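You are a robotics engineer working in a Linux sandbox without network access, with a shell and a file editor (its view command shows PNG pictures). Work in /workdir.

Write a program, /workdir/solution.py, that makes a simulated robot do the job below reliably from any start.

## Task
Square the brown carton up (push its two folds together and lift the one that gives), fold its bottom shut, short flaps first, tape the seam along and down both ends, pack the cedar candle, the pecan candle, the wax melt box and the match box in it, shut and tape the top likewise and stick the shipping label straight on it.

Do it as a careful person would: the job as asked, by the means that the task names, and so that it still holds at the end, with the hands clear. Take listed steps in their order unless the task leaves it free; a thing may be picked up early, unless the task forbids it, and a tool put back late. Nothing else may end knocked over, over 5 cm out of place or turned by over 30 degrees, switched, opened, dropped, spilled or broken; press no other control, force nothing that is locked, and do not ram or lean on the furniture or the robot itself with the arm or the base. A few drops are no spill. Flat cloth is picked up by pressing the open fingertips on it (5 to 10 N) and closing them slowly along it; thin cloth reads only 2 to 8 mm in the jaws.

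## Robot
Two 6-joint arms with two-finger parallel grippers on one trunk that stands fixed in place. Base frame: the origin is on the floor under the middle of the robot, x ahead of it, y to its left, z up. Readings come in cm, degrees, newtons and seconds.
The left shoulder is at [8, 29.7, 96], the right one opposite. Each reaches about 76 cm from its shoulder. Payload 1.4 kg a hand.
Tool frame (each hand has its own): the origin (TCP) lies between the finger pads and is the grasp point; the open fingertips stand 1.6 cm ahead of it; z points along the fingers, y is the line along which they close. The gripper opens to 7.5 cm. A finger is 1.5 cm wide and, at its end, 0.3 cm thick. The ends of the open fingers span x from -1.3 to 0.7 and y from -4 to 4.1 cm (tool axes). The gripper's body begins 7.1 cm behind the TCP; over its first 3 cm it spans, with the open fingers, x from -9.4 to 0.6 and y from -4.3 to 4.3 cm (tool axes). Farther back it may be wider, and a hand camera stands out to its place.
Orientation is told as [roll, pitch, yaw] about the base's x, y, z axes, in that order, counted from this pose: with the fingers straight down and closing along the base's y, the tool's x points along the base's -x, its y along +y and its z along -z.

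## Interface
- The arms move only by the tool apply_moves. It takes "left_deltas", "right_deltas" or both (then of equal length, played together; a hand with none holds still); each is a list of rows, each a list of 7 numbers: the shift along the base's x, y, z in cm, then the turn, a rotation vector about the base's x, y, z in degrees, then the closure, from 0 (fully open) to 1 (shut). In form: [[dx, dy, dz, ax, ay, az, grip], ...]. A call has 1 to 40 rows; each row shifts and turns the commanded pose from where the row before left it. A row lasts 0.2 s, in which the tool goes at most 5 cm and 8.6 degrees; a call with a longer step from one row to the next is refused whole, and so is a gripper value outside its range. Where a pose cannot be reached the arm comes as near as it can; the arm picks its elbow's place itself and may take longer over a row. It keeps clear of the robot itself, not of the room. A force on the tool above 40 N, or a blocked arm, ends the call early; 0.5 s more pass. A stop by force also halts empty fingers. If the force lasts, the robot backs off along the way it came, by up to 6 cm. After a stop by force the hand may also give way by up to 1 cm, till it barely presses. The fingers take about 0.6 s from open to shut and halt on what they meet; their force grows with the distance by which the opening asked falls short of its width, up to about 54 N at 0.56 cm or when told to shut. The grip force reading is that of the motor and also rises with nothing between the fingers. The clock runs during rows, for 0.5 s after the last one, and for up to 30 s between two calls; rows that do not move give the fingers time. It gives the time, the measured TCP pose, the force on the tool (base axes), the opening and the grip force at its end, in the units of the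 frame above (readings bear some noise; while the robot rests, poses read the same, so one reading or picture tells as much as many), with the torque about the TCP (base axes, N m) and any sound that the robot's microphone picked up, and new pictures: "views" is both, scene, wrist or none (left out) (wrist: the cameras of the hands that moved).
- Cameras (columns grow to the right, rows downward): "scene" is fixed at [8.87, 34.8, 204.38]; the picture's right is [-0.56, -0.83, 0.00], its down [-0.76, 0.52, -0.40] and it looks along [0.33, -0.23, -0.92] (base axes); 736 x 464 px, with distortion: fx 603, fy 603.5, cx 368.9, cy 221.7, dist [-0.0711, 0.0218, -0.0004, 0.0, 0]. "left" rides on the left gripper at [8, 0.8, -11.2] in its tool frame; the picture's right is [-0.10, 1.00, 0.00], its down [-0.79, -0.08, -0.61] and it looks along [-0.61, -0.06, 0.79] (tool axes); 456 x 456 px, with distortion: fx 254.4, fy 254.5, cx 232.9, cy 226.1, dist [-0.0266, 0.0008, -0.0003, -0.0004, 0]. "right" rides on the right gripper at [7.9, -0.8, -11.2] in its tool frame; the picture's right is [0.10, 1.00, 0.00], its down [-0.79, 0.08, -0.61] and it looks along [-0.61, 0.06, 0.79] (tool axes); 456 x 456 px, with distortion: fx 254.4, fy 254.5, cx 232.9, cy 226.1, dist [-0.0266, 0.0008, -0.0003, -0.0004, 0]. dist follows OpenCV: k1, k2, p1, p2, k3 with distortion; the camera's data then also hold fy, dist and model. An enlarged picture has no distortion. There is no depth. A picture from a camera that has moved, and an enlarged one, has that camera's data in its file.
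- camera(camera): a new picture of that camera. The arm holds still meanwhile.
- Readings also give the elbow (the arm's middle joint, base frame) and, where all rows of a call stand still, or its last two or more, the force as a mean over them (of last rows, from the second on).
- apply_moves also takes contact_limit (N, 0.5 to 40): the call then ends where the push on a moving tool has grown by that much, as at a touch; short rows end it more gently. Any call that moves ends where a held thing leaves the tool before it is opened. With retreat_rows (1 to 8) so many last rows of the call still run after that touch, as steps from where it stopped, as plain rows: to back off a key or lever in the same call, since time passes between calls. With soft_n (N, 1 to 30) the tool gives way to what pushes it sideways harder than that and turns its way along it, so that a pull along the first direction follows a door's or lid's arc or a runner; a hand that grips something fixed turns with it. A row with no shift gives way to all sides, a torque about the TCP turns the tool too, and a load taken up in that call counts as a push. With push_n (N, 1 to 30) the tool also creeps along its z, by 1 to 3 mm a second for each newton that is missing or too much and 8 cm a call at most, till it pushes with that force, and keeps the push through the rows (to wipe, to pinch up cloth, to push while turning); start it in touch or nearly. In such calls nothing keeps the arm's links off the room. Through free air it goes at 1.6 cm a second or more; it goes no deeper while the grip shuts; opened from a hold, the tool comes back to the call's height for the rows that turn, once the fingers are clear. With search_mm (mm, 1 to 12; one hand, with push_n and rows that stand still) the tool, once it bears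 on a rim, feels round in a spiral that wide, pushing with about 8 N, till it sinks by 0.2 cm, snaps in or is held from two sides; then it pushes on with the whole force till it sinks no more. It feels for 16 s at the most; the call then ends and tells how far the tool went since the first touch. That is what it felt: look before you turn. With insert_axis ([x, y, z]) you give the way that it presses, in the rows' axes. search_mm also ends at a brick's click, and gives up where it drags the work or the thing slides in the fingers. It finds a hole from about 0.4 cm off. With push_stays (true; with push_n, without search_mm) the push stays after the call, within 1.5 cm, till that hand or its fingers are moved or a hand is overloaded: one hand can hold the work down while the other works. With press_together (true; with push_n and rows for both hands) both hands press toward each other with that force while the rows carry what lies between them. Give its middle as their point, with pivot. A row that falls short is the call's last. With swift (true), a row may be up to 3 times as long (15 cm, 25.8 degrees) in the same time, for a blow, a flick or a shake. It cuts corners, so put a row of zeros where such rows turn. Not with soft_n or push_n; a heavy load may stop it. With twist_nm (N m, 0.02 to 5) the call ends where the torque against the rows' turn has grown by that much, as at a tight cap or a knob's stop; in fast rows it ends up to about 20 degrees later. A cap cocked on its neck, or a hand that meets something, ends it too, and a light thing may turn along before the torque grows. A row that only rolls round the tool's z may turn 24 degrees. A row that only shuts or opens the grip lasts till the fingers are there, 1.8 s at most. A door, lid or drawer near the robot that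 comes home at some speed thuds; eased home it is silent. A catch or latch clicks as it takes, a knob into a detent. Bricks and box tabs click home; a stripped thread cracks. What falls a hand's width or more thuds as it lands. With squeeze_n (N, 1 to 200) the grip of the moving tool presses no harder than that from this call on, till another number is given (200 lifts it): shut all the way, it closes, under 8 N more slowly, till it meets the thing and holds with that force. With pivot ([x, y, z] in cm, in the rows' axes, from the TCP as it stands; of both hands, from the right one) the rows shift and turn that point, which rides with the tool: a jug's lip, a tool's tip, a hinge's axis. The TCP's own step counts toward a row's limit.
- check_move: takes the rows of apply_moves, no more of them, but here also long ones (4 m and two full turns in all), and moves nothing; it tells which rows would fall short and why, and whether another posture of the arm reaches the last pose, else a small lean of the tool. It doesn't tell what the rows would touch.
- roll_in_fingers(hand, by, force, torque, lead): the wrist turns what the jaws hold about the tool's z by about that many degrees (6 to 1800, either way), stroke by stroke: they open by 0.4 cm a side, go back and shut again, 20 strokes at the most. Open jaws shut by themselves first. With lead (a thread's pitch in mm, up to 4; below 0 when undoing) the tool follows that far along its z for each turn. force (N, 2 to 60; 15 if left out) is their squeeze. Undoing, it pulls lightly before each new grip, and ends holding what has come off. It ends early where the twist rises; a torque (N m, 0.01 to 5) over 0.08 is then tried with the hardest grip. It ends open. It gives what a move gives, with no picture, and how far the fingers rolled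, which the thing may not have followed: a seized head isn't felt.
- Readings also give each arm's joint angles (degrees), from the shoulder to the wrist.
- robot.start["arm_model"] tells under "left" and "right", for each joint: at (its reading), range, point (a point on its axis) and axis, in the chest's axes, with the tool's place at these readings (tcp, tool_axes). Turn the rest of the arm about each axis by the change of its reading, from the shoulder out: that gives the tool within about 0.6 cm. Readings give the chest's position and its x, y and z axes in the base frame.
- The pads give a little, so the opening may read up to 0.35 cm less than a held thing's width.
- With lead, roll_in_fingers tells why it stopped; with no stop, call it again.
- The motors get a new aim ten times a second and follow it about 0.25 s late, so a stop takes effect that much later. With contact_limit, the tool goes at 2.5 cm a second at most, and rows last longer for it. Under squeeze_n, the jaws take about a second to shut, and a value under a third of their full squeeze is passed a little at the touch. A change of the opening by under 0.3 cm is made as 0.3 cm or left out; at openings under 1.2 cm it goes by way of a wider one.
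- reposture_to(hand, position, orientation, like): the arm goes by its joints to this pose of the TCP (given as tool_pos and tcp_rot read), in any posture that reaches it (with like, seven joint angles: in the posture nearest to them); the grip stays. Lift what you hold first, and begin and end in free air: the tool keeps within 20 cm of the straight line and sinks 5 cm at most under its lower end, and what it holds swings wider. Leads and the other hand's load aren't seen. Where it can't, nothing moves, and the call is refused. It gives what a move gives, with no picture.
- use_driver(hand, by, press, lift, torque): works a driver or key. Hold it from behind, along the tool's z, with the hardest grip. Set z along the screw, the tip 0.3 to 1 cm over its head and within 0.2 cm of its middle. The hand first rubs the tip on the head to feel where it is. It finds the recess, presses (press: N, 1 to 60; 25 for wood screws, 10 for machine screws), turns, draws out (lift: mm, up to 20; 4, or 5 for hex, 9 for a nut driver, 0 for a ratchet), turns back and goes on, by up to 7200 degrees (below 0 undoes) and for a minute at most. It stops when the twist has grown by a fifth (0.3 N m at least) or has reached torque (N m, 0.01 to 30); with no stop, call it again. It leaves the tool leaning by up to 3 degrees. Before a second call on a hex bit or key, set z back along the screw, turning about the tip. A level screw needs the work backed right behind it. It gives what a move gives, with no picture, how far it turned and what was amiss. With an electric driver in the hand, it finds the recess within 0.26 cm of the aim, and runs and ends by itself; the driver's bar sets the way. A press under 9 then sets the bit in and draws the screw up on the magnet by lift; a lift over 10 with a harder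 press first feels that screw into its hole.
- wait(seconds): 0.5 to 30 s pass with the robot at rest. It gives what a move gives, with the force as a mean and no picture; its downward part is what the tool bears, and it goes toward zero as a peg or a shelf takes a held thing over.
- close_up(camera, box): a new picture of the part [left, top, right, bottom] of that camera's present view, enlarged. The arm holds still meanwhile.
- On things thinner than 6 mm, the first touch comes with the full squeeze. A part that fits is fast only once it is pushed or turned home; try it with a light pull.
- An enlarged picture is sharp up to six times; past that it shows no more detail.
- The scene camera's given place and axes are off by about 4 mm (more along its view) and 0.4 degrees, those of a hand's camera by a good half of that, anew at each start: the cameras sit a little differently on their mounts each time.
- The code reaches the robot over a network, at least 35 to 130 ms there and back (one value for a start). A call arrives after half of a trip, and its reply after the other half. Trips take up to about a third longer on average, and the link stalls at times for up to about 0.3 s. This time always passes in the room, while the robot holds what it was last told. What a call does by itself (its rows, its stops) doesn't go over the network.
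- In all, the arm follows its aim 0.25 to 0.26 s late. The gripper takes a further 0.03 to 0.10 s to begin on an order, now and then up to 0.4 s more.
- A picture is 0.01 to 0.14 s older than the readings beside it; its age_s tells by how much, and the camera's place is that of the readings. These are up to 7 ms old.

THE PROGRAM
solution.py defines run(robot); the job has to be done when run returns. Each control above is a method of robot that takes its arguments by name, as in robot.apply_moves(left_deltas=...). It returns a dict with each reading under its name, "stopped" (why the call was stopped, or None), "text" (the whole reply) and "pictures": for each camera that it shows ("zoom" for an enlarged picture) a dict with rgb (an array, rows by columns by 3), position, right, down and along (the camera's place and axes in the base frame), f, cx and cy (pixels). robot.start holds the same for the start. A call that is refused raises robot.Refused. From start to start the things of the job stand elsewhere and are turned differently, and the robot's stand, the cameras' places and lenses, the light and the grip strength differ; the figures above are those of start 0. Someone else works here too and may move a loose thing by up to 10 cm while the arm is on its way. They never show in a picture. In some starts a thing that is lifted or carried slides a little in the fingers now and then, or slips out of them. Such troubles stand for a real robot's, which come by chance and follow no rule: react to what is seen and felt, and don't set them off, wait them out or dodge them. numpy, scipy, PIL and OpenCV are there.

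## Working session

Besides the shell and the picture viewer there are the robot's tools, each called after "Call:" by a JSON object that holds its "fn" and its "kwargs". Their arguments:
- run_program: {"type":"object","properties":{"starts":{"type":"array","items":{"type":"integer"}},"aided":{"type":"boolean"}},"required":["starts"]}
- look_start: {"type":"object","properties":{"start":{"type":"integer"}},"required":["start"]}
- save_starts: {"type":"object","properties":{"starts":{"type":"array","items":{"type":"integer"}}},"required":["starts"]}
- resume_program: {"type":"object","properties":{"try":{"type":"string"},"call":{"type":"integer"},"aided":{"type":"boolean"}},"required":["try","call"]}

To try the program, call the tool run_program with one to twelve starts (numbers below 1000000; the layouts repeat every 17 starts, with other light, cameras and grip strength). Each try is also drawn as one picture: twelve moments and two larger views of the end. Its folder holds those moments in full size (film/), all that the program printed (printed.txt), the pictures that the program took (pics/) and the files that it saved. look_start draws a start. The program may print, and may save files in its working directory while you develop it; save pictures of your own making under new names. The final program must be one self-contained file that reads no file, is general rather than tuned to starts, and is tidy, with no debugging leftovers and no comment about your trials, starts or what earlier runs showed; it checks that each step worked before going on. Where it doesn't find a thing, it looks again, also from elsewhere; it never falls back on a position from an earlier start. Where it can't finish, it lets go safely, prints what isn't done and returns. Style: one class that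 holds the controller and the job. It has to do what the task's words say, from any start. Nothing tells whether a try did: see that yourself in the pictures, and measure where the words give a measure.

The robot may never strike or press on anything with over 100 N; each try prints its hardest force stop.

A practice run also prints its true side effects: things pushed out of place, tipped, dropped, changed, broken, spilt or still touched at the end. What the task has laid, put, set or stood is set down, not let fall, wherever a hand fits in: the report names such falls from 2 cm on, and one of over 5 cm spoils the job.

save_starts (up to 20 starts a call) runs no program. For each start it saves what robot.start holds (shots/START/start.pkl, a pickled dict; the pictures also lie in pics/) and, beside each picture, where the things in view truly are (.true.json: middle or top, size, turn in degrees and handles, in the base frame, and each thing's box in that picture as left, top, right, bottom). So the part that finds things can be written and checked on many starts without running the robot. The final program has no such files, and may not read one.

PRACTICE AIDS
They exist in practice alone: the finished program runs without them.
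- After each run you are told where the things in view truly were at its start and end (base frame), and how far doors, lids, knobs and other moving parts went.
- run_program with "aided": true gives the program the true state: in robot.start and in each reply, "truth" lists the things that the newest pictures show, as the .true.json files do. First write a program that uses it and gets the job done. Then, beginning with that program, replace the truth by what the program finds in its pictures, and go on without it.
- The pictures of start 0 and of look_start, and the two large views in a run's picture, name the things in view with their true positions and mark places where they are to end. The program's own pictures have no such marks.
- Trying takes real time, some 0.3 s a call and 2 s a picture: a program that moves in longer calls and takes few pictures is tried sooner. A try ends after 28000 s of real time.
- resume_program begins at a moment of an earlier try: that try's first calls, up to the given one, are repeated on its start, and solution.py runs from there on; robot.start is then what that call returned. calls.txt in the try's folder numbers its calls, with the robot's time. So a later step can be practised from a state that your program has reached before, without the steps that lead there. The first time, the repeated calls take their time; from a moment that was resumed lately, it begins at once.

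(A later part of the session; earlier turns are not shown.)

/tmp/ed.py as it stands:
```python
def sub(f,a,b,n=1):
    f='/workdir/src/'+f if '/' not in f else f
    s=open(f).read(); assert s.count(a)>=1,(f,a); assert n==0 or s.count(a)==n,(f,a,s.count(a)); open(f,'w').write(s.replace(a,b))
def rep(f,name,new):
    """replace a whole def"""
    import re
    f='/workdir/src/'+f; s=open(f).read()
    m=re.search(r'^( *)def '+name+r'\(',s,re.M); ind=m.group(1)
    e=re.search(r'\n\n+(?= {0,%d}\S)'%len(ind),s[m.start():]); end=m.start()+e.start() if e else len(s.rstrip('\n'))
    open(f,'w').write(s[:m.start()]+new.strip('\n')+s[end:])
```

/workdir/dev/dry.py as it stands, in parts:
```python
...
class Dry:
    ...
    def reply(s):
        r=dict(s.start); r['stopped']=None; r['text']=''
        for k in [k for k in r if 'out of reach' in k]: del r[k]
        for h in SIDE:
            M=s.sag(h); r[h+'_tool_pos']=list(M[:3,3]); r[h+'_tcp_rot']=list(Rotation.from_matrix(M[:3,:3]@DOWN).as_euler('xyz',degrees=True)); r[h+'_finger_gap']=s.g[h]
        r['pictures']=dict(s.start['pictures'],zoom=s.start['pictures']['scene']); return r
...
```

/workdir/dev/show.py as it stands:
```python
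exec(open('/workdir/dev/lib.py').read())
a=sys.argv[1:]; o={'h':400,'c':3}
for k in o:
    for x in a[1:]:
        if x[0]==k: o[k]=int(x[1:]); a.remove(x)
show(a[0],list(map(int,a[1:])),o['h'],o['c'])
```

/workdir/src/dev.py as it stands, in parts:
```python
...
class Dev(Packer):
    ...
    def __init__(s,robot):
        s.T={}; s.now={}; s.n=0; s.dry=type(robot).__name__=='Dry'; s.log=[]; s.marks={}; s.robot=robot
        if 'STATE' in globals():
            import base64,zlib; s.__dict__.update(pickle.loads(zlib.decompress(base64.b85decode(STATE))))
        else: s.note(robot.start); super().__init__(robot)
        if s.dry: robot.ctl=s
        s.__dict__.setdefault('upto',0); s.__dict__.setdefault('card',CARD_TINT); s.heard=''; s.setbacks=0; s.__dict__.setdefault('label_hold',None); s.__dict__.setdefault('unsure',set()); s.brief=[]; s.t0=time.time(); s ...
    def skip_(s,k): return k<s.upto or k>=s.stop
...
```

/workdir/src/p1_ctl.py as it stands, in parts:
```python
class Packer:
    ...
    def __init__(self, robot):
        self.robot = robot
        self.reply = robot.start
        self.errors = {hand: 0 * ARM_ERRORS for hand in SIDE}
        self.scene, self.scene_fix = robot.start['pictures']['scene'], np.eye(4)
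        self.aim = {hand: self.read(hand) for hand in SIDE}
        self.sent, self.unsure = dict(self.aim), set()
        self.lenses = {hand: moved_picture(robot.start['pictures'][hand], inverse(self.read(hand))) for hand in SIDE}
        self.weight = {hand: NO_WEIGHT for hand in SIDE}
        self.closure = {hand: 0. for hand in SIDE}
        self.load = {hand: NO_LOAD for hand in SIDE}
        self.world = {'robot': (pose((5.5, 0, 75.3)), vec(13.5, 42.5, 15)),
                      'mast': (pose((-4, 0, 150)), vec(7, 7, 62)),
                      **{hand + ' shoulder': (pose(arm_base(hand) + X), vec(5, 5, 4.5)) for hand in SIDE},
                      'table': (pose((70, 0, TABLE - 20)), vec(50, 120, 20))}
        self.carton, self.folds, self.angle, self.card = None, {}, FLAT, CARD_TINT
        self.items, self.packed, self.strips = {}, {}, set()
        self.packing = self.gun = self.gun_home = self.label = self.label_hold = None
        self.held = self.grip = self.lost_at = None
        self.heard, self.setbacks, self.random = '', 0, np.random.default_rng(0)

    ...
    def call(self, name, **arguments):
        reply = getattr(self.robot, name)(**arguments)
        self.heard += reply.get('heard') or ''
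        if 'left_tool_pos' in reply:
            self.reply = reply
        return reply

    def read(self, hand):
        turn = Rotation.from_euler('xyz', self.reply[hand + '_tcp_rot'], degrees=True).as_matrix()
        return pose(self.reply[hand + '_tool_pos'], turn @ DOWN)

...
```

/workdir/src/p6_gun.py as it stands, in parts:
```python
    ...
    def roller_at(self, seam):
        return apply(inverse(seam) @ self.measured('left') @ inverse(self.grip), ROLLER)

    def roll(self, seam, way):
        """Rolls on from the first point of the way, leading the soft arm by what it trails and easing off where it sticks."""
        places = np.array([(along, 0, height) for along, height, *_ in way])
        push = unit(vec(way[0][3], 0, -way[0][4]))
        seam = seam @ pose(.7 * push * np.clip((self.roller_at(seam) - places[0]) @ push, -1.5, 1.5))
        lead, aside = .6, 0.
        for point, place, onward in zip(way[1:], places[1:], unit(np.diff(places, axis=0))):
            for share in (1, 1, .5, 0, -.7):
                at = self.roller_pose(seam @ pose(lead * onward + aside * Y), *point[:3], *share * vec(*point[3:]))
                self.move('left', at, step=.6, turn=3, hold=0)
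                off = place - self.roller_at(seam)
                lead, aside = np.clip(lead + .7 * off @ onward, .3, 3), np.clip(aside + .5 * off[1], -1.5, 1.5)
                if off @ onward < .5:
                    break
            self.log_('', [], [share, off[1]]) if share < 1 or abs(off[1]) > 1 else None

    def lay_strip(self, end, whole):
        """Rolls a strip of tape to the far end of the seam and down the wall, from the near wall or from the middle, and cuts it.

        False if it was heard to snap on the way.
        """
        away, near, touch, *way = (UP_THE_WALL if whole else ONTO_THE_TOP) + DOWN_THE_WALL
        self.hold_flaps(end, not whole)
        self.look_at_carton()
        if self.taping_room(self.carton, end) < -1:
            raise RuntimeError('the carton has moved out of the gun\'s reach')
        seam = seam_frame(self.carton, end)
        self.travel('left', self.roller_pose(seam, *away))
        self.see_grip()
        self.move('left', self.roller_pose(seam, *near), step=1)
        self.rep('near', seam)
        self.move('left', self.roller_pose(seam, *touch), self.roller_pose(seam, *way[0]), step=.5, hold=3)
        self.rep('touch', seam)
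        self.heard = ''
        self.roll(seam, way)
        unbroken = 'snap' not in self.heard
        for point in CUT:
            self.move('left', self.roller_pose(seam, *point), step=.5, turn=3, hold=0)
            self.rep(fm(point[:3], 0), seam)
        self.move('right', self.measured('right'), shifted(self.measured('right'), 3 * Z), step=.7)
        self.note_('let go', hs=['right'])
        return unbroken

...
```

View /workdir/dev/gun.png

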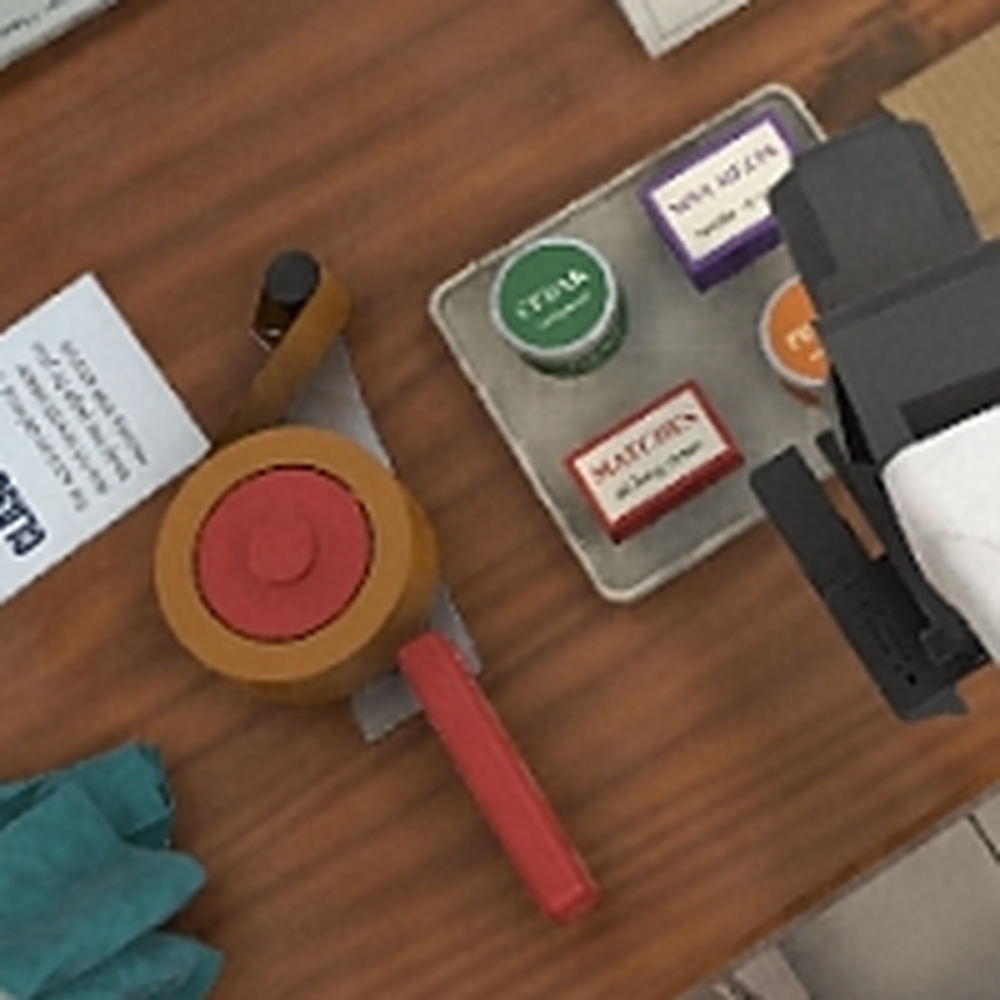

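View /workdir/dev/board.png

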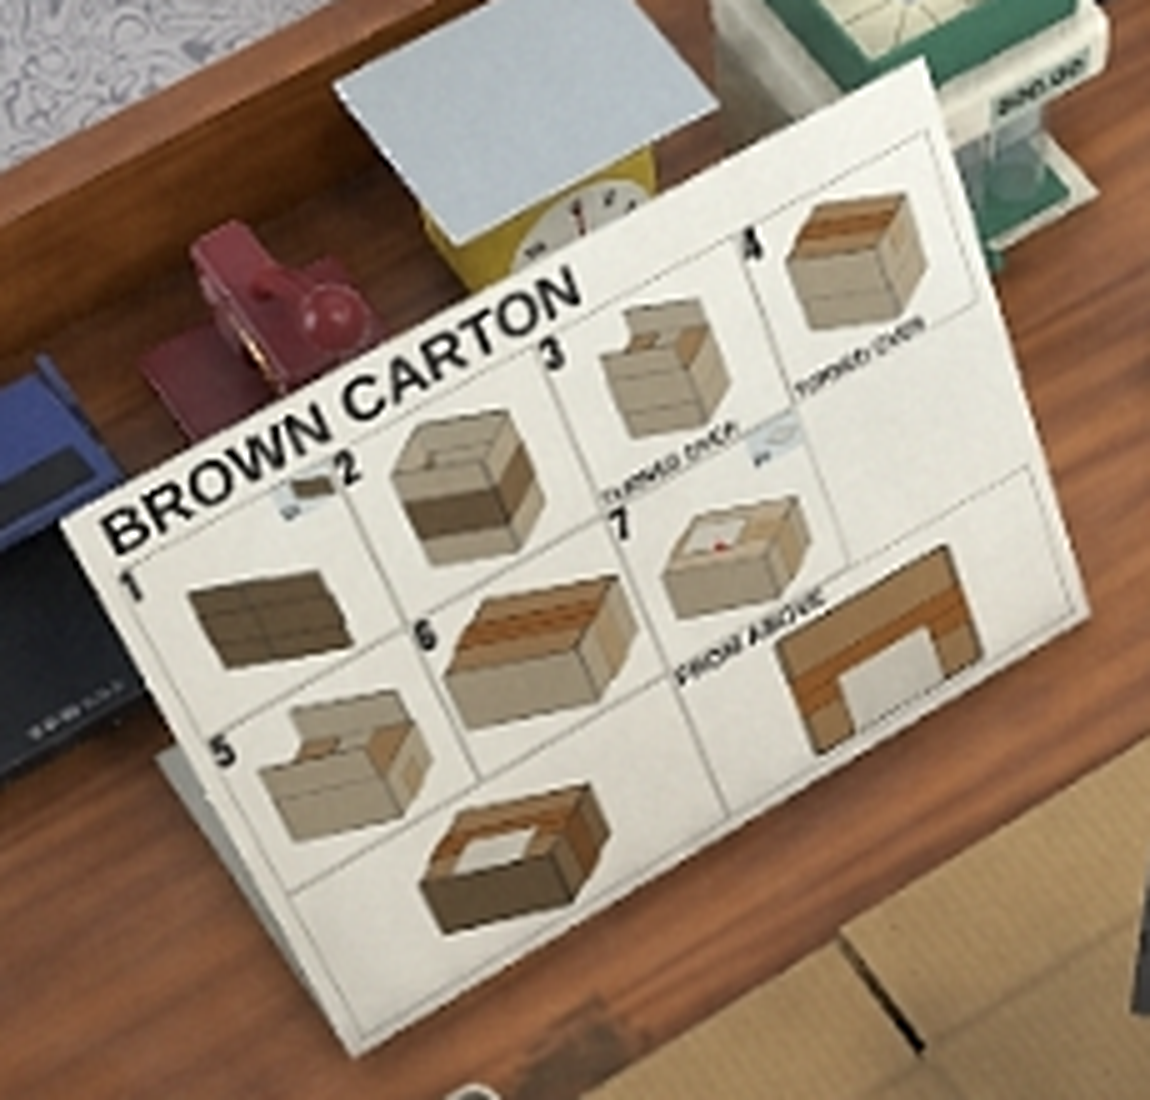

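View /workdir/dev/o.png

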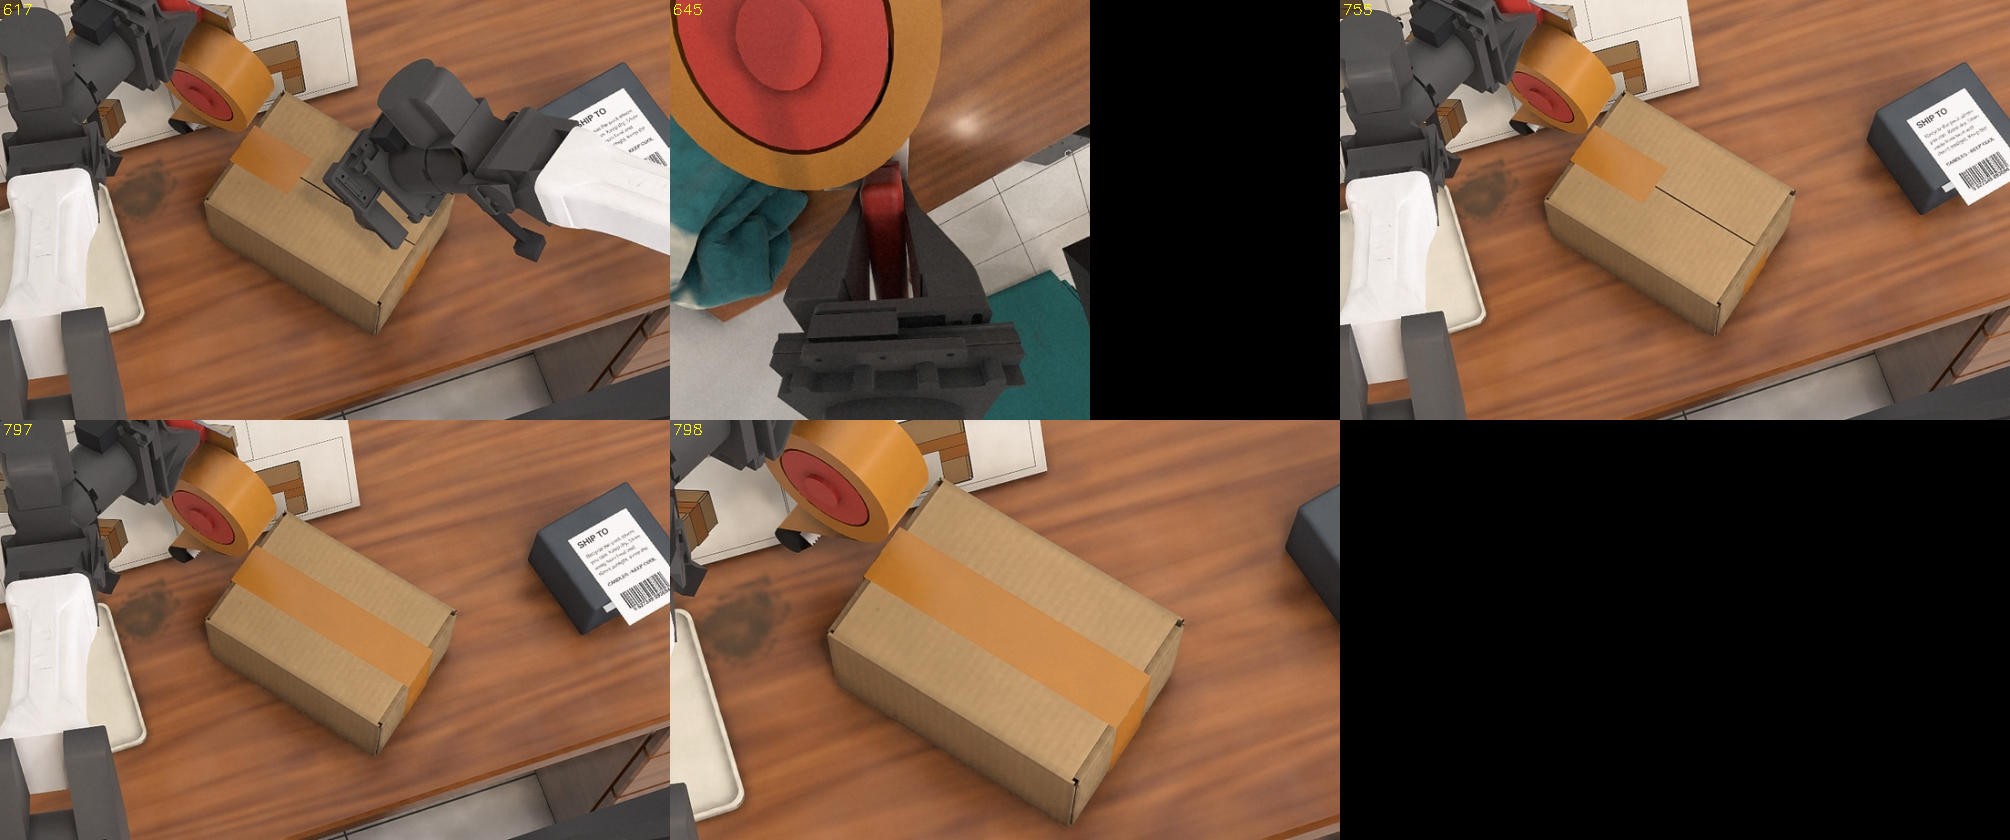

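```bash
cd /workdir && python3 - <<'E'
exec(open('dev/ed.py').read())
sub('p1_ctl.py',"        self.heard += reply.get('heard') or ''\n","")
sub('p1_ctl.py',"self.heard, self.setbacks, self.random = '', 0, ","self.setbacks, self.random = 0, ")
sub('p6_gun.py','''        """Rolls on from the first point of the way, leading the soft arm by what it trails and easing off where it sticks."""''','''        """Rolls on from the first point of the way, leading the soft arm by what it trails and easing off where it sticks.

        False if the tape is heard to snap between the way's two ends.
        """''')
sub('p6_gun.py',"        lead, aside = .6, 0.\n","        lead, aside, unbroken = .6, 0., True\n")
sub('p6_gun.py',"                off = place - self.roller_at(seam)\n","                unbroken &= point not in way[2:-1] or 'snap' not in (self.reply.get('heard') or '')\n                off = place - self.roller_at(seam)\n")
sub('p6_gun.py',"abs(off[1]) > 1 else None\n","abs(off[1]) > 1 else None\n        return unbroken\n")
sub('p6_gun.py',"""        self.heard = ''
        self.roll(seam, way)
        unbroken = 'snap' not in self.heard
""","        unbroken = self.roll(seam, way)\n")
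sub('dev.py'," s.heard='';","")
E
cat src/p4_turn.py src/p5_fold.py; for s in 121 129; do echo; echo == $s; sed -n '/@s3=/,/@s4=/p' runs/081_start$s/log.txt | cut -c1-330 | head -24; done
```

```text
    # ---- turning the carton

    def pinch_pose(self, hand, K, hold, lean, swing, standoff=0.):
        """The pose of a shut hand that meets a wall with one corner of its fingertips, on the x axis of the hold."""
        side, axle = SIDE[hand], K @ hold
        R = rot(Z, heading(axle[:, 0]) - 90) @ rot(Y, -swing) @ rot(X, -side * lean) @ DOWN @ rot(Z, -side * PINCH_ROLL)
        return tip_pose(apply(axle, side * (pinch_span(hold) / 2 + standoff) * X), R)

    def pinch_path(self, hand, way, hold, style):
        """The hand's poses along the carton's way. Style: its lean off the wall, its swing at first and at last."""
        lean, first, last = style
        return [self.pinch_pose(hand, K, hold, lean, swing) for K, swing in zip(way, np.linspace(first, last, len(way)))]

    def pinch_style(self, hand, way, hold):
        """The most room that the hand has along the carton's way, and the style that gives it."""
        styles = np.array([(lean, first, first + more) for lean in (32, 40, 50) for first in range(-45, 76, 15) for more in (-30, 0, 30)])
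        ends = lambda style: [self.pinch_pose(hand, K, hold, style[0], swing, 3) for K, swing in zip(way[[0, -1]], style[1:])]
        paths = [[first, *self.pinch_path(hand, way, hold, style), last] for style in styles for first, last in [ends(style)]]
        room = np.minimum(self.rooms(hand, paths, 0, ['carton'], give=5)[0], 2)
        score = room - .01 * np.abs(styles[:, 1] - styles[:, 2]) - np.abs(styles - (40, 15, 15)) @ (.02, .002, .002)
        return room[score.argmax()], styles[score.argmax()]

    def carry(self, goal, holds, lift):
        """Takes the carton between two fingertips, on which it can turn, and sets it down at the goal.

        Holds: the poses in the carton's frame on whose x axis the fingertips may lie, the best one first.
        """
        corners = plate_corners(carton_plates(np.eye(4), self.folds))
        off = lambda hand, K, end, standoff: self.pinch_pose(hand, K, hold, style[hand][0], style[hand][end], standoff)
        found = lambda hold: {hand: self.pinch_style(hand, carry_path(self.carton, goal, corners, lift, 5), hold) for hand in SIDE}
        for _ in self.till_still():
            hold = holds[self.best(range(len(holds)), lambda k: min(.5, *(room for room, _ in found(holds[k]).values())) - .4 * k,
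                                   'hold the carton')]
            style = {hand: best for hand, (_, best) in found(hold).items()}
            self.log_('pinch', list(style.values()), [])
            for hand in SIDE:
                self.travel(hand, off(hand, self.carton, 1, 3), gap=0)
        K, push = self.carton, PINCH if self.strips else LIGHT_PINCH
        way, (axle, across) = carry_path(K, goal, corners, lift), (K @ hold)[:3, :2].T
        self.follow({hand: [off(hand, K, 1, 1)] for hand in SIDE}, step=1)
        lags = {hand: self.lag(hand) - axle * (self.lag(hand) @ axle) for hand in SIDE}
        for slack in (.12, .16, .2, .25, np.inf):
            paths = {hand: [loaded(hand, shifted(M, lags[hand]), -SIDE[hand] * push * (at @ hold)[:3, 0])
                            for at, M in zip(way, self.pinch_path(hand, way, hold, style[hand]))] for hand in SIDE}
            self.follow({hand: [shifted(off(hand, K, 1, 0), lags[hand]), paths[hand][0]] for hand in SIDE}, step=.8, hold=2)
            # Fingertips that do not face each other shear a carton that no tape holds square yet.
            skew = (self.tip('left') - self.tip('right')) @ across
            self.log_('skew', [], skew * 10)
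            if self.strips or abs(skew) < slack:
                break
            lags = {hand: lags[hand] - SIDE[hand] * np.clip(skew, -1, 1) * .4 * across for hand in SIDE}
            self.follow({hand: [shifted(off(hand, K, 1, standoff), lags[hand]) for standoff in (2, 1)] for hand in SIDE}, step=.8)
        self.note_('held', self.span())
        if self.gripped(pinch_span(hold), 1.2):
            for part in (slice(1, 4), slice(4, 7), slice(7, 10), slice(10, 12)):
                self.follow({hand: path[part] for hand, path in paths.items()}, step=1, turn=3, hold=1)
                self.note_(part.stop)
            self.follow({hand: [shifted(path[-1], -.4 * Z)] for hand, path in paths.items()}, step=.5, hold=2)
            self.note_('down')
            self.follow({hand: [off(hand, goal, 2, 3.5)] for hand in SIDE}, step=.8)
            self.place_carton(goal)
        else:
            self.follow({hand: [off(hand, K, 1, 3.5)] for hand in SIDE}, step=.8)

    def see_tumbled(self, before):
        """Finds the carton where it is thought to be, or else near there or where it was before, turned and tumbled."""
        expected, angle, found = self.carton, self.angle, []
        if self.look_at_carton(doubt=4, bent=4) > GOOD_FIT:
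            return
        self.place_carton(expected, angle=angle)
        self.clear_hands()
        ways_up = list(dict.fromkeys([quarters(expected), quarters(before), 0, 1, 2, 3]))
        for way_up, yaw, K in itertools.product(ways_up, (0, 60, -60), (expected, before)):
            guess = turned(K, K[:3, 3], Z, yaw) @ spun(90 * (way_up - quarters(K)), 0)
            self.place_carton(standing(guess, self.folds, angle), angle=angle)
            found.append((self.look_at_carton(doubt=10, bent=8) - .05 * ways_up.index(way_up), self.carton, self.angle))
            if found[-1][0] > GOOD_FIT + .07:
                break
        match, K, seen = max(found, key=lambda sight: sight[0])
        self.place_carton(K if match > POOR_FIT else expected, angle=seen if match > POOR_FIT else angle)
        if match <= POOR_FIT:
            raise RuntimeError('the carton is lost from sight')

    def stand_carton(self, goal, slack=2.5):
        """Brings the carton to this pose: a quarter turn at a time, and by sliding it. More exactly after a setback."""
        for moves in range(8):
            K, turns = self.carton, (quarters(goal) - quarters(self.carton)) % 4
            if turns == 2:
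                halfway = blend(K @ spun(180, 0), goal, .5)
                step = self.best([standing(shifted(halfway, (x, 0, 0)) @ spun(turn, 0), self.folds) for turn in (90, -90)
                                  for x in (-4, -2, 0, 2, 4)], self.carton_room, 'turn the carton over')
            elif turns:
                step = goal
            elif apart(K, goal) > (1.2 if self.setbacks and not moves and slack <= 2.5 else slack):
                step = blend(K, goal, 1 / steps_between(K, goal, 30, 45))
            else:
                return
            self.carry(step, turning_holds(K, step) if turns else sliding_holds(K), min(turns, 1))
            self.see_tumbled(K)
        raise RuntimeError('the carton does not come to stand in its place')

    def carton_room(self, K, folds=None):
        """How much room the carton has at this pose, from the things round it and from the table's edge."""
        points = plate_points(carton_plates(K, self.folds if folds is None else folds))
        return min(self.clear_of(points), points[:, 0].min() - self.edge + (4 if quarters(K) == 2 else 6))

    # ---- folding the flaps

    def folding_styles(self, flap, angles):
        """For each hand: how much room it has to take this flap through these angles, and in which style."""
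        (wall, end), K = flap, self.carton
        half, name = WALLS[wall] / 2 - 2, f'carton {wall} {end}'
        styles = np.array(list(itertools.product(np.linspace(-half, half, 7), range(0, 360, 10), (0, 5, 10), (5, 12, 20), (-20, 0, 20))))
        styles = styles[np.abs(cos(styles[:, 1])) > .45]
        paths = np.stack([palm_pose(K, end, wall, styles, angle) for angle in (angles[0], *angles)], 1)
        paths[:, 0, 2, 3] += 3
        touched = [carton_plates(K, {flap: angle})[name] for angle in (angles[0], *angles)]
        cost = np.abs(styles - (0, 0, 3, 8, 0)) @ (.04, 0, .03, .02, .01) + .6 * sin(styles[:, 1]) ** 2
        scores = {hand: np.minimum(self.rooms(hand, paths, 0, [name], touched, 6)[0], 1.2) - cost for hand in SIDE}
        return {hand: (score.max(), styles[score.argmax()]) for hand, score in scores.items()}

    def fold(self, flap):
        """Lays the fingers flat on a flap's edge and strokes it over, pressing so that the carton stays in place."""
        wall, end = flap
        angles = np.linspace(self.folds.get(flap, 0), 84, 6)
        palm = lambda angle: palm_pose(self.carton, end, wall, style, angle)
        for _ in self.till_still():
            found = self.folding_styles(flap, angles)
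            hand = max(SIDE, key=lambda hand: found[hand][0])
            room, style = found[hand]
            self.log_(f'fold {wall} {hand}', style, [found[hand][0] for hand in SIDE])
            if room < -2:
                raise RuntimeError(f'no room to fold the {wall} flap')
            self.park(OTHER[hand], self.carton[:3, 3])
            self.travel(hand, shifted(palm(angles[0]), 3 * Z), gap=0)
        inward = (self.carton @ flap_frame(wall, end))[:3, 1]
        self.move(hand, shifted(palm(angles[0]), 1.3 * Z), step=1)
        offset = self.lag(hand) * (.7, .7, 0)
        for angle in angles:
            push = WALLS[wall] / LENGTH * np.interp(angle, [0, 20, 60], [13, 14, 9])
            slant = np.interp(angle, [0, 20, 45, 85], [5, 15, 15, 0])
            at = shifted(palm(angle), offset)
            self.move(hand, loaded(hand, at, push * (inward * sin(slant) - Z * cos(slant)), apply(at, PALM)), step=.6, turn=3)
            self.note_(int(angle), hs=[hand])
        self.move(hand, palm(70), palm(55), shifted(palm(40), 2 * Z), step=1.2)
        self.place_carton(self.carton, {flap: 46})
        self.look_at_carton([flap], doubt=3)

    def crease(self, flap):
        """Pinches a half-folded flap against the inside of its wall, so that it springs back no farther than level."""
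        styles = np.array(list(itertools.product(range(-4, 5), range(-35, 36, 7), (-45, -35, -25, -12, 0, 12, 25), (0, 180))))
        for _ in self.till_still():
            paths = [creasing_path(self.carton, flap, style) for style in styles]
            scores = {hand: np.minimum(self.rooms(hand, paths, 4, ('carton left', 'carton right'))[0], 2)
                      - np.abs(styles) @ (.03, .015, .007, 0) for hand in SIDE}
            hand = max(SIDE, key=lambda hand: scores[hand].max() + .3 * (hand == flap[0]))
            if scores[hand].max() < -2:
                raise RuntimeError(f'no room to crease the {flap[0]} flap')
            above, near, *down, pinched = paths[scores[hand].argmax()]
            self.log_(f'crease {hand}', styles[scores[hand].argmax()], [scores[hand].max() for hand in SIDE])
            self.park(OTHER[hand], self.carton[:3, 3])
            self.travel(hand, above, gap=6)
        self.move(hand, near, step=1.5)
        lag = self.lag(hand)
        self.move(hand, *(loaded(hand, shifted(M, lag), -5 * Z) for M in down[1:]), step=.8)
        self.note_('astride', hs=[hand])
        creased = self.tip(hand)[2] < apply(pinched, FINGERTIP)[2] + 2
        if creased:
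            any(self.move(hand, loaded(hand, shifted(pinched, lag), -5 * Z), gap=0, step=.3, hold=5, squeeze_n=25) for _ in range(3))
            self.note_('pinched', hs=[hand])
            creased = .55 < self.gap(hand) < 1.6
        self.move(hand, shifted(down[-1], lag), gap=6, step=.4)
        self.move(hand, *down[-2::-1], above, step=1.5)
        if creased:
            self.place_carton(self.carton, {flap: 90})
        else:
            self.park(hand, self.carton[:3, 3])
        self.look_at_carton([flap] * (not creased), doubt=3)

    def fold_shut(self, end):
        """Stands the carton with this end up, and folds that end's flaps in, the short ones first."""
        place, flaps = self.work_place(end), [(wall, end) for wall in (*SIDE, *LONG_WALLS)]
        tries = dict.fromkeys(flaps, 0)
        enough = lambda flap: 35 if flap[0] in LONG_WALLS else np.interp(tries[flap], [2, 4], [80, 68])
        while flap := next((flap for flap in flaps if self.folds.get(flap, 0) <= enough(flap)), None):
            if tries[flap] == 5:
                raise RuntimeError(f'the {flap[0]} flap does not stay folded')
            self.stand_carton(place, 6 if flap[0] != 'left' and tries[flap] < 2 else 2.5 + min(tries[flap], 1))
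            tries[flap] += 1
            (self.fold if self.folds.get(flap, 0) <= 35 else self.crease)(flap)
            if flap[0] in LONG_WALLS and self.folds[flap] <= enough(flap):
                self.clear_hands()
                for short in flaps[:2]:
                    self.look_at_carton([short])

== 121
@s3=131 t258 <work on the carton: [49.0 -1.0 88.5]46 2.1> <hold the carton: [0] 0.5> <pinch: [32 30 60 40 30 30] > #136 saw q0.86/1  err[0.1 0.3 0.0]0,-0 | 
<skew: [] 6.4> <skew: [] 5.2> <skew: [] 2.1> <skew: [] -0.5> #151 saw q0.15/1  err[3.0 -0.2 5.1]-0,15 | w76 K[42.4 3.2 83.4] x69
#154 saw q0.09/1  err[1.5 -3.8 5.1]-1,15 | K[42.5 3.1 83.4]
#155 saw q0.09/1  err[1.5 -3.8 5.1]-0,15 | 
#156 saw q0.37/1  err[-1.5 -2.0 5.1]90,22 | 
#157 saw q0.38/1  err[-1.4 -2.0 5.1]91,10 | 
#158 saw q0.38/1  err[-1.6 -1.9 5.1]-90,22 | 
#159 saw q0.37/1  err[-1.6 -1.9 5.1]-89,21 | 
#160 saw q0.95/1  err[-0.2 -0.1 0.1]0,4 | 
<hold the carton: [0] 0.5> <pinch: [32 60 60 40 0 0] > #164 saw q0.94/1  err[-0.1 0.0 0.1]0,3 | K[42.4 3.2 83.4]
<skew: [] 0.2> #173 saw q0.90/1  err[0.1 0.4 0.0]-0,0 | w65 K[50.0 -4.4 88.4]
<hold the carton: [0] 0.5> <pinch: [32 60 60 40 15 15] > #178 saw q0.88/1  err[0.1 0.4 0.1]0,-1 | 
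<skew: [] -7.9> <skew: [] 5.1> <skew: [] -4.3> <skew: [] 0.6> #188 saw q0.91/1  err[0.1 0.4 0.1]0,0 | w64 K[51.9 -5.8 88.4] x85
<hold the carton: [0] 0.5> <pinch: [32 60 60 40 15 15] > #193 saw q0.90/1  err[0.1 0.4 0.1]0,-1 | 
<skew: [] -5.3> <skew: [] 0.0> #204 saw q0.23/1  err[-1.6 3.2 0.1]-22,7 | K[54.4 -7.2 88.4] x99
#208 saw q0.90/1  err[0.2 0.5 0.1]0,0 | 
<hold the carton: [0] 0.5> <pinch: [40 30 30 40 30 30] > #213 saw q0.88/1  err[0.1 0.4 0.1]0,0 | K[54.4 -7.1 88.4]
<skew: [] 3.7> <skew: [] 0.7> #219 saw q0.74/1  err[0.1 0.4 0.0]0,0 | K[57.6 -6.6 88.4] x122
<hold the carton: [0] -0.2> <pinch: [40 15 15 32 60 60] > #224 saw q0.74/1  err[0.1 0.3 0.1]0,0 | 
<skew: [] 4.0> <skew: [] -2.5> <skew: [] 3.7> <skew: [] -5.1> <skew: [] 4.7> #236 saw q0.85/1  err[0.1 0.4 0.1]0,0 | w65 K[55.7 -6.7 88.4] x144
<hold the carton: [1] -59.9> 
attempt>fold_shut>stand_carton>carry>best

@e3=236 t463 Could not fold the bottom shut: no room to hold the carton.

== 129
@s3=73 t136 <work on the carton: [47.0 -1.0 88.4]41 2.5> <hold the carton: [0] 0.1> <pinch: [32 60 60 32 75 75] > #78 saw q0.90/1  err[0.3 0.4 0.0]0,-0 | 
<skew: [] 5.5> <skew: [] 7.4> <skew: [] 2.2> <skew: [] -3.6> <skew: [] -3.1> #95 saw q0.87/1  err[0.2 0.4 0.0]-0,0 | w82 K[45.8 -1.7 88.4] x41
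<fold left right: [2 200 5 20 0] 0.6 0.7> #100 saw q0.91/1  err[0.2 0.3 0.0]-0,-0 | 
<flap: [56 25] 6.2 5.8> #109 saw q0.78/1 lb56 err[0.1 0.3 0.1]0,-1 | lb55 w87 K[45.9 -1.0 88.4] x37
<crease left: [3 14 -35 180] 0.3 -111.8> #115 saw q0.80/2 lb56 err[0.2 0.4 0.1]0,-0 | 
<flap: [63 3] 1.0 1.3> #123 saw q0.18/1 lb3 err[12.9 -27.5 -11.0]-109,1 | lb128 K[32.9 31.0 99.5] x111
<hold the carton: [1] 0.1> <pinch: [40 15 15 40 45 45] >   #124 STOP in row 3 (left hand): the held thing left the tool; the commanded pose is now 
#129 saw q0.21/1 lb3 err[6.1 -22.3 -2.1]-81,-6 | bb-18 bt10 fb41 lb82 rb-10 rt3 w94 K[39.7 26.1 90.5] x83 tilt[0.08 -0.43 -0.90]
#130 saw q0.21/1 lb3 err[6.1 -22.2 -2.1]-82,-5 | 

attempt>fold_shut>stand_carton>carry>till_still>carton_moved

@e1=130 t268 Could not fold the bottom shut: the carton is lost from sight.
#135 saw q0.24/1 lb3 err[9.8 -21.8 0.4]-102,6 | bb-7 fb20 w90 K[36.0 25.6 88.1] x96 tilt[0.00 0.05 -1.00]
#136 saw q0.23/1 lb3 err[9.8 -21.8 0.4]-102,6 | 
#137 saw q0.23/1 lb3 err[9.8 -21.8 0.4]-102,6 | 
#138 saw q0.17/1 lb3 err[8.9 -24.3 0.4]-26,11 | 
#139 saw q0.18/1 lb3 err[9.1 -24.4 0.4]-25,9 | 
#140 saw q0.18/1 lb3 err[9.0 -24.6 0.4]-148,7 | 
#141 saw q0.19/1 lb3 err[9.7 -23.9 0.4]-149,9 | 
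#142 saw q0.22/1 lb3 err[9.6 -21.8 0.4]-105,-9 | 
#143 saw q0.22/1 lb3 err[9.6 -21.8 0.4]-105,-9 | 
#144 saw q0.15/1 lb3 err[7.3 -24.1 0.4]-33,-18 | 
#145 saw q0.15/1 lb3 err[7.2 -24.1 0.4]-34,-18 | 
```

```bash
cd /workdir && for d in runs/08[01]_*; do echo "${d:5:3}.${d:14} $(sed -n '/@s2=/,/@s3=/p' $d/log.txt | sed '$d' | grep -ao ' w[0-9][0-9]*' | tail -1) $(sed -n '/@s3=/,/<fold left/p' $d/log.txt | grep -ao '<pinch[^]]*]\|<skew[^>]*>\| w[0-9][0-9]*\|carton: \[[0-9]\]\| x[0-9][0-9]*' | sed 's/<pinch: //; s/<skew: \[\] //; s/>//; s/carton: /h/' | tr '\n' ' ' | tr -s ' '| cut -c1-250)"; done; grep -n "^def pinch_span" -A62 src/p0_geom.py | grep -v "^[0-9]*-$" | head -60; cat dev/tr.py | head -20; python3 dev/tr.py 081.129 116 123 l
```

```text
080.102  w88 h[0] [32 30 60 40 45 15] w77 x39 x40 
080.105  w88 h[0] [32 60 60 32 30 30] w86 x42 
080.106  w88 h[0] [32 60 60 32 60 30] w86 x36 x37 
080.107  w91 h[0] [32 30 60 40 30 30] w87 x39 
080.108  w88 h[1] [32 60 60 32 45 45] w81 x37 
080.110  w88 h[1] [32 15 45 32 0 0] w72 x43 h[0] [40 60 60 40 -30 -30] w76 x40 
080.112  w88 h[0] [32 60 60 32 75 75] w90 x39 
080.114  w88 h[1] [32 60 60 32 15 15] x101 w92 x24 h[1] [40 15 15 40 30 30] w96 x30 
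080.116  w88 h[1] [32 15 45 40 15 15] w66 x117 h[0] [40 15 15 40 15 15] w64 x145 h[1] h[0] h[0] h[0] 
080.118  w88 h[0] [32 60 60 40 45 15] w93 x35 
081.120  w88 h[1] [40 60 60 40 15 15] 2.2 2.4 1.7 w85 x36 
081.121  w88 h[0] [32 30 60 40 30 30] 6.4 5.2 2.1 -0.5 w76 x69 h[0] [32 60 60 40 0 0] 0.2 w65 h[0] [32 60 60 40 15 15] -7.9 5.1 -4.3 0.6 w64 x85 h[0] [32 60 60 40 15 15] -5.3 0.0 x99 h[0] [40 30 30 40 30 30] 3.7 0.7 x122 h[0] [40 15 15 32 60 60] 4.0 -2.5 3.7 -5.1
081.126  w88 h[0] [32 30 60 32 15 15] 4.3 2.8 -0.1 w89 x35 h[0] [32 75 75 40 15 15] 0.4 w88 
081.127  w91 h[0] [32 15 45 32 15 15] x91 1.1 w87 x35 
081.128  w90 h[0] [32 15 45 32 15 15] 3.4 1.3 w88 x34 
081.129  w88 h[0] [32 60 60 32 75 75] 5.5 7.4 2.2 -3.6 -3.1 w82 x41 
081.130  
081.132  w91 h[1] [32 60 60 32 30 30] 0.9 x34 
081.133  w88 h[1] [32 15 45 40 15 15] 2.6 0.0 w83 x38 
081.134  w88 h[1] [32 60 60 32 15 15] 0.0 w96 x16 h[1] [40 15 15 40 30 30] 6.2 -1.9 -1.7 w89 x33 
392:def pinch_span(hold):
393-    return np.abs(hold[:2, 0]) @ (LENGTH, WIDTH) + 2 * CARD + .6
396-def project(picture, points):
397-    """The pixels at which a picture shows these points."""
398-    d = np.asarray(points, float) - picture['position']
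399-    depth = np.maximum(d @ picture['along'], 1e-3)
400-    x, y = d @ picture['right'] / depth, d @ picture['down'] / depth
401-    if picture.get('dist') is not None:
402-        k1, k2, p1, p2, k3 = picture['dist']
403-        r = np.minimum(x * x + y * y, 2.5)
404-        g = 1 + r * (k1 + r * (k2 + r * k3))
405-        x, y = x * g + 2 * p1 * x * y + p2 * (r + 2 * x * x), y * g + p1 * (r + 2 * y * y) + 2 * p2 * x * y
406-    return np.stack([picture['f'] * x + picture['cx'], picture.get('fy', picture['f']) * y + picture['cy']], -1)
409-def in_view(picture, points, border=2):
410-    pixels = project(picture, points)
411-    return ((pixels > border).all(-1) & (pixels < np.array(picture['rgb'].shape[1::-1]) - 1 - border).all(-1)
412-            & (unit(points - picture['position']) @ picture['along'] > .55))
415-def moved_picture(picture, M):
416-    """The picture as if its camera stood moved by M."""
417-    turn = {name: M[:3, :3] @ picture[name] for name in ('right', 'down', 'along')}
418-    return {**picture, **turn, 'position': apply(M, picture['position'])}
421-def rays(picture, pixels):
422-    pixels = np.asarray(pixels, float)
423-    K = np.array([[picture['f'], 0, picture['cx']], [0, picture.get('fy', picture['f']), picture['cy']], [0, 0, 1]])
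424-    dist = None if picture.get('dist') is None else np.array(picture['dist'], float)
425-    n = cv2.undistortPoints(pixels.reshape(-1, 1, 2), K, dist).reshape(pixels.shape)
426-    return n[..., :1] * np.array(picture['right']) + n[..., 1:] * np.array(picture['down']) + picture['along']
429-def on_plane(picture, pixels, height):
430-    d = rays(picture, pixels)
431-    return picture['position'] + d * ((height - picture['position'][2]) / d[..., 2:])
434-def seen_at(picture, image, points):
435-    """The values of an image of the picture's size at a grid of points in space; zero outside of it."""
436-    pixels = project(picture, points).astype(np.float32)
437-    return cv2.remap(image, pixels[..., 0], pixels[..., 1], cv2.INTER_LINEAR)
440-def grid(frame, xs, ys, z=0.):
441-    return apply(frame, np.stack(np.broadcast_arrays(xs[:, None], ys[None, :], z), -1))
444-def tint(picture, blur=1.):
445-    """For each pixel: the logs of red and of blue over green, and the log of green."""
446-    logs = np.log(cv2.GaussianBlur(picture['rgb'].astype(np.float32), (0, 0), blur) + 6)
447-    return np.dstack([logs[..., 0] - logs[..., 1], logs[..., 2] - logs[..., 1], logs[..., 1]])
450-def card_colour(picture, points):
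451-    """The tint that the picture shows at these points of the carton."""
452-    samples = seen_at(picture, tint(picture), points[None])[0]
453-    samples = samples[(samples[:, 0] > .05) & (samples[:, 1] < -.15)]
454-    return np.median(samples[samples[:, 0] <= np.quantile(samples[:, 0], .7)], axis=0) if len(samples) else CARD_TINT
exec(open('/workdir/dev/lib.py').read())
# tr.py RUN a b [hands] : tips (own frame) and forces per call
run,a,b=sys.argv[1],int(sys.argv[2]),int(sys.argv[3]); hs=[h for h in SIDE if h[0] in (sys.argv[4] if len(sys.argv)>4 else 'lr')]
ms=[pickle.loads(v) for v in pickle.load(open(rundir(run)+'/marks.pkl','rb')).values()]; E=ms[-1]['errors']
for r in pickle.load(open(rundir(run)+'/replies.pkl','rb')):
    if a<=r['n']<=b:
        if r['call']!='apply_moves': print(r['n'],r.get('st',{}).get('cam'),end='; '); continue
        o=f"{r['n']}"
        for h in hs:
            M=true_pose(h,pose(r[h+'_tool_pos'],rpy(*r[h+'_tcp_rot'])),E[h]); o+=f" {h[0]}{fm(apply(M,FINGERTIP))} F{fm(r[h+'_wrist_force'],0)}"+(f" g{r[h+'_finger_gap']}" if r[h+'_finger_gap']>.05 else '')
        print(o,(r['stopped'] or '')[:30])
116 l[51.9 7.5 99.6] F[-1 0 1] g6.03 
117 l[50.9 7.3 88.5] F[-5 2 2] g6.03 
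118 l[51.5 8.2 87.6] F[-5 2 0] g2.15 
119 l[51.3 7.5 88.1] F[4 -1 0] g5.97 
120 l[51.7 7.7 99.4] F[0 -1 -1] g6.03 
121 l[51.8 7.7 100.5] F[-3 3 -3] g6.03 
122 l[27.0 37.8 99.4] F[2 1 0] g6.06 
123 scene; 
```

```bash
cd /workdir && sed -n '/^def carry_path/,/^def pinch_span/p' src/p0_geom.py | grep -v '^$'; grep -n "^def turning_holds" -A10 src/p0_geom.py | head -0; python3 dev/tr.py 081.121 137 151;echo;  python3 dev/tr.py 081.121 165 173; python3 dev/show.py 081.121 136 151 164 173 178 h380 c3
```

```text
def carry_path(start, end, corners, lift=1., count=12):
    """Carton poses from start to end with its length level and its lowest corner just clear of the table."""
    path, yaw = [], wrap(heading(end[:, 0]) - heading(start[:, 0]))
    for s in np.linspace(0, 1, count):
        K = blend(start, turned(end, end[:3, 3], Z, -yaw), s)
        K = turned(K, K[:3, 3], Z, s * yaw)
        path.append(shifted(K, (TABLE + lift * min(1, 6 * s, 6 - 6 * s) - apply(K, corners)[:, 2].min()) * Z))
def turning_holds(start, end):
    """Where to hold the carton so that its own weight turns it: low down, on the side that is to rise."""
    return [pose((0, 4, 3) * (end[2, :3] - low * start[2, :3])) for low in (.7, .3)]
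def sliding_holds(K):
    """Where to hold the standing carton in order to slide it: by its short walls, or else by its long ones."""
    return [pose(2 * Z), pose(2 * Z) @ spun(90 * np.sign(K[1, 1]))]
def pinch_span(hold):
137 l[38.8 7.1 81.0] F[-2 1 1] r[42.4 -17.5 80.9] F[2 0 0] 
138 l[39.8 5.4 81.3] F[-2 4 0] r[41.9 -16.0 80.7] F[2 -5 -1] 
139 l[39.7 7.0 80.6] F[-1 1 0] r[41.9 -17.5 80.7] F[0 0 0] 
140 l[40.0 5.4 81.3] F[-1 6 1] r[41.7 -16.1 80.8] F[2 -5 -1] 
141 l[39.5 7.1 80.2] F[0 2 -1] r[41.9 -17.6 80.9] F[0 0 -1] 
142 l[40.0 5.4 81.2] F[-1 5 1] r[41.9 -16.1 80.9] F[3 -5 -1] 
143 l[39.5 7.1 80.2] F[0 1 -1] r[42.1 -17.5 81.0] F[2 -1 -2] 
144 l[39.9 5.6 81.0] F[-1 6 2] r[41.8 -16.1 81.0] F[2 -6 -1] 
145 l[41.9 5.9 87.5] F[0 0 -1] r[39.6 -12.9 88.9] F[2 -1 1] 
146 l[44.9 7.0 92.0] F[-3 0 0] r[39.3 -10.2 93.9] F[2 -2 0] 
147 l[48.9 7.2 93.2] F[-2 -1 1] r[39.8 -7.0 95.9] F[1 1 0] 
148 l[52.0 6.8 91.5] F[-4 -1 1] r[40.5 -5.3 94.9] F[-1 -2 -1] 
149 l[52.0 6.8 91.4] F[-1 0 0] r[40.7 -5.2 94.8] F[0 0 0] 
150 l[56.7 11.3 92.2] F[-4 0 0] r[36.9 -9.2 91.8] F[1 1 1] 
151 scene; 
165 l[43.7 15.8 81.1] F[2 1 1] r[34.7 -7.3 80.8] F[-3 -2 1] 
166 l[43.4 14.6 81.0] F[2 5 2] r[35.9 -6.2 80.9] F[-4 -6 0] 
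167 l[44.9 13.9 86.4] F[2 3 -2] r[36.2 -6.2 87.5] F[-2 -5 -1] 
168 l[48.2 12.5 91.6] F[1 4 0] r[36.7 -6.2 91.2] F[-2 -4 -2] 
169 l[51.5 10.8 92.9] F[-1 3 0] r[38.3 -6.6 92.5] F[-2 -4 -2] 
170 l[53.5 8.6 91.8] F[-4 1 -1] r[40.5 -6.5 92.8] F[0 -1 1] 
171 l[52.7 7.8 91.6] F[-1 1 0] r[41.3 -6.2 93.4] F[0 -1 1] 
172 l[56.7 11.4 92.3] F[-4 -2 -1] r[36.9 -9.3 91.5] F[1 1 0] 
173 scene; 
```

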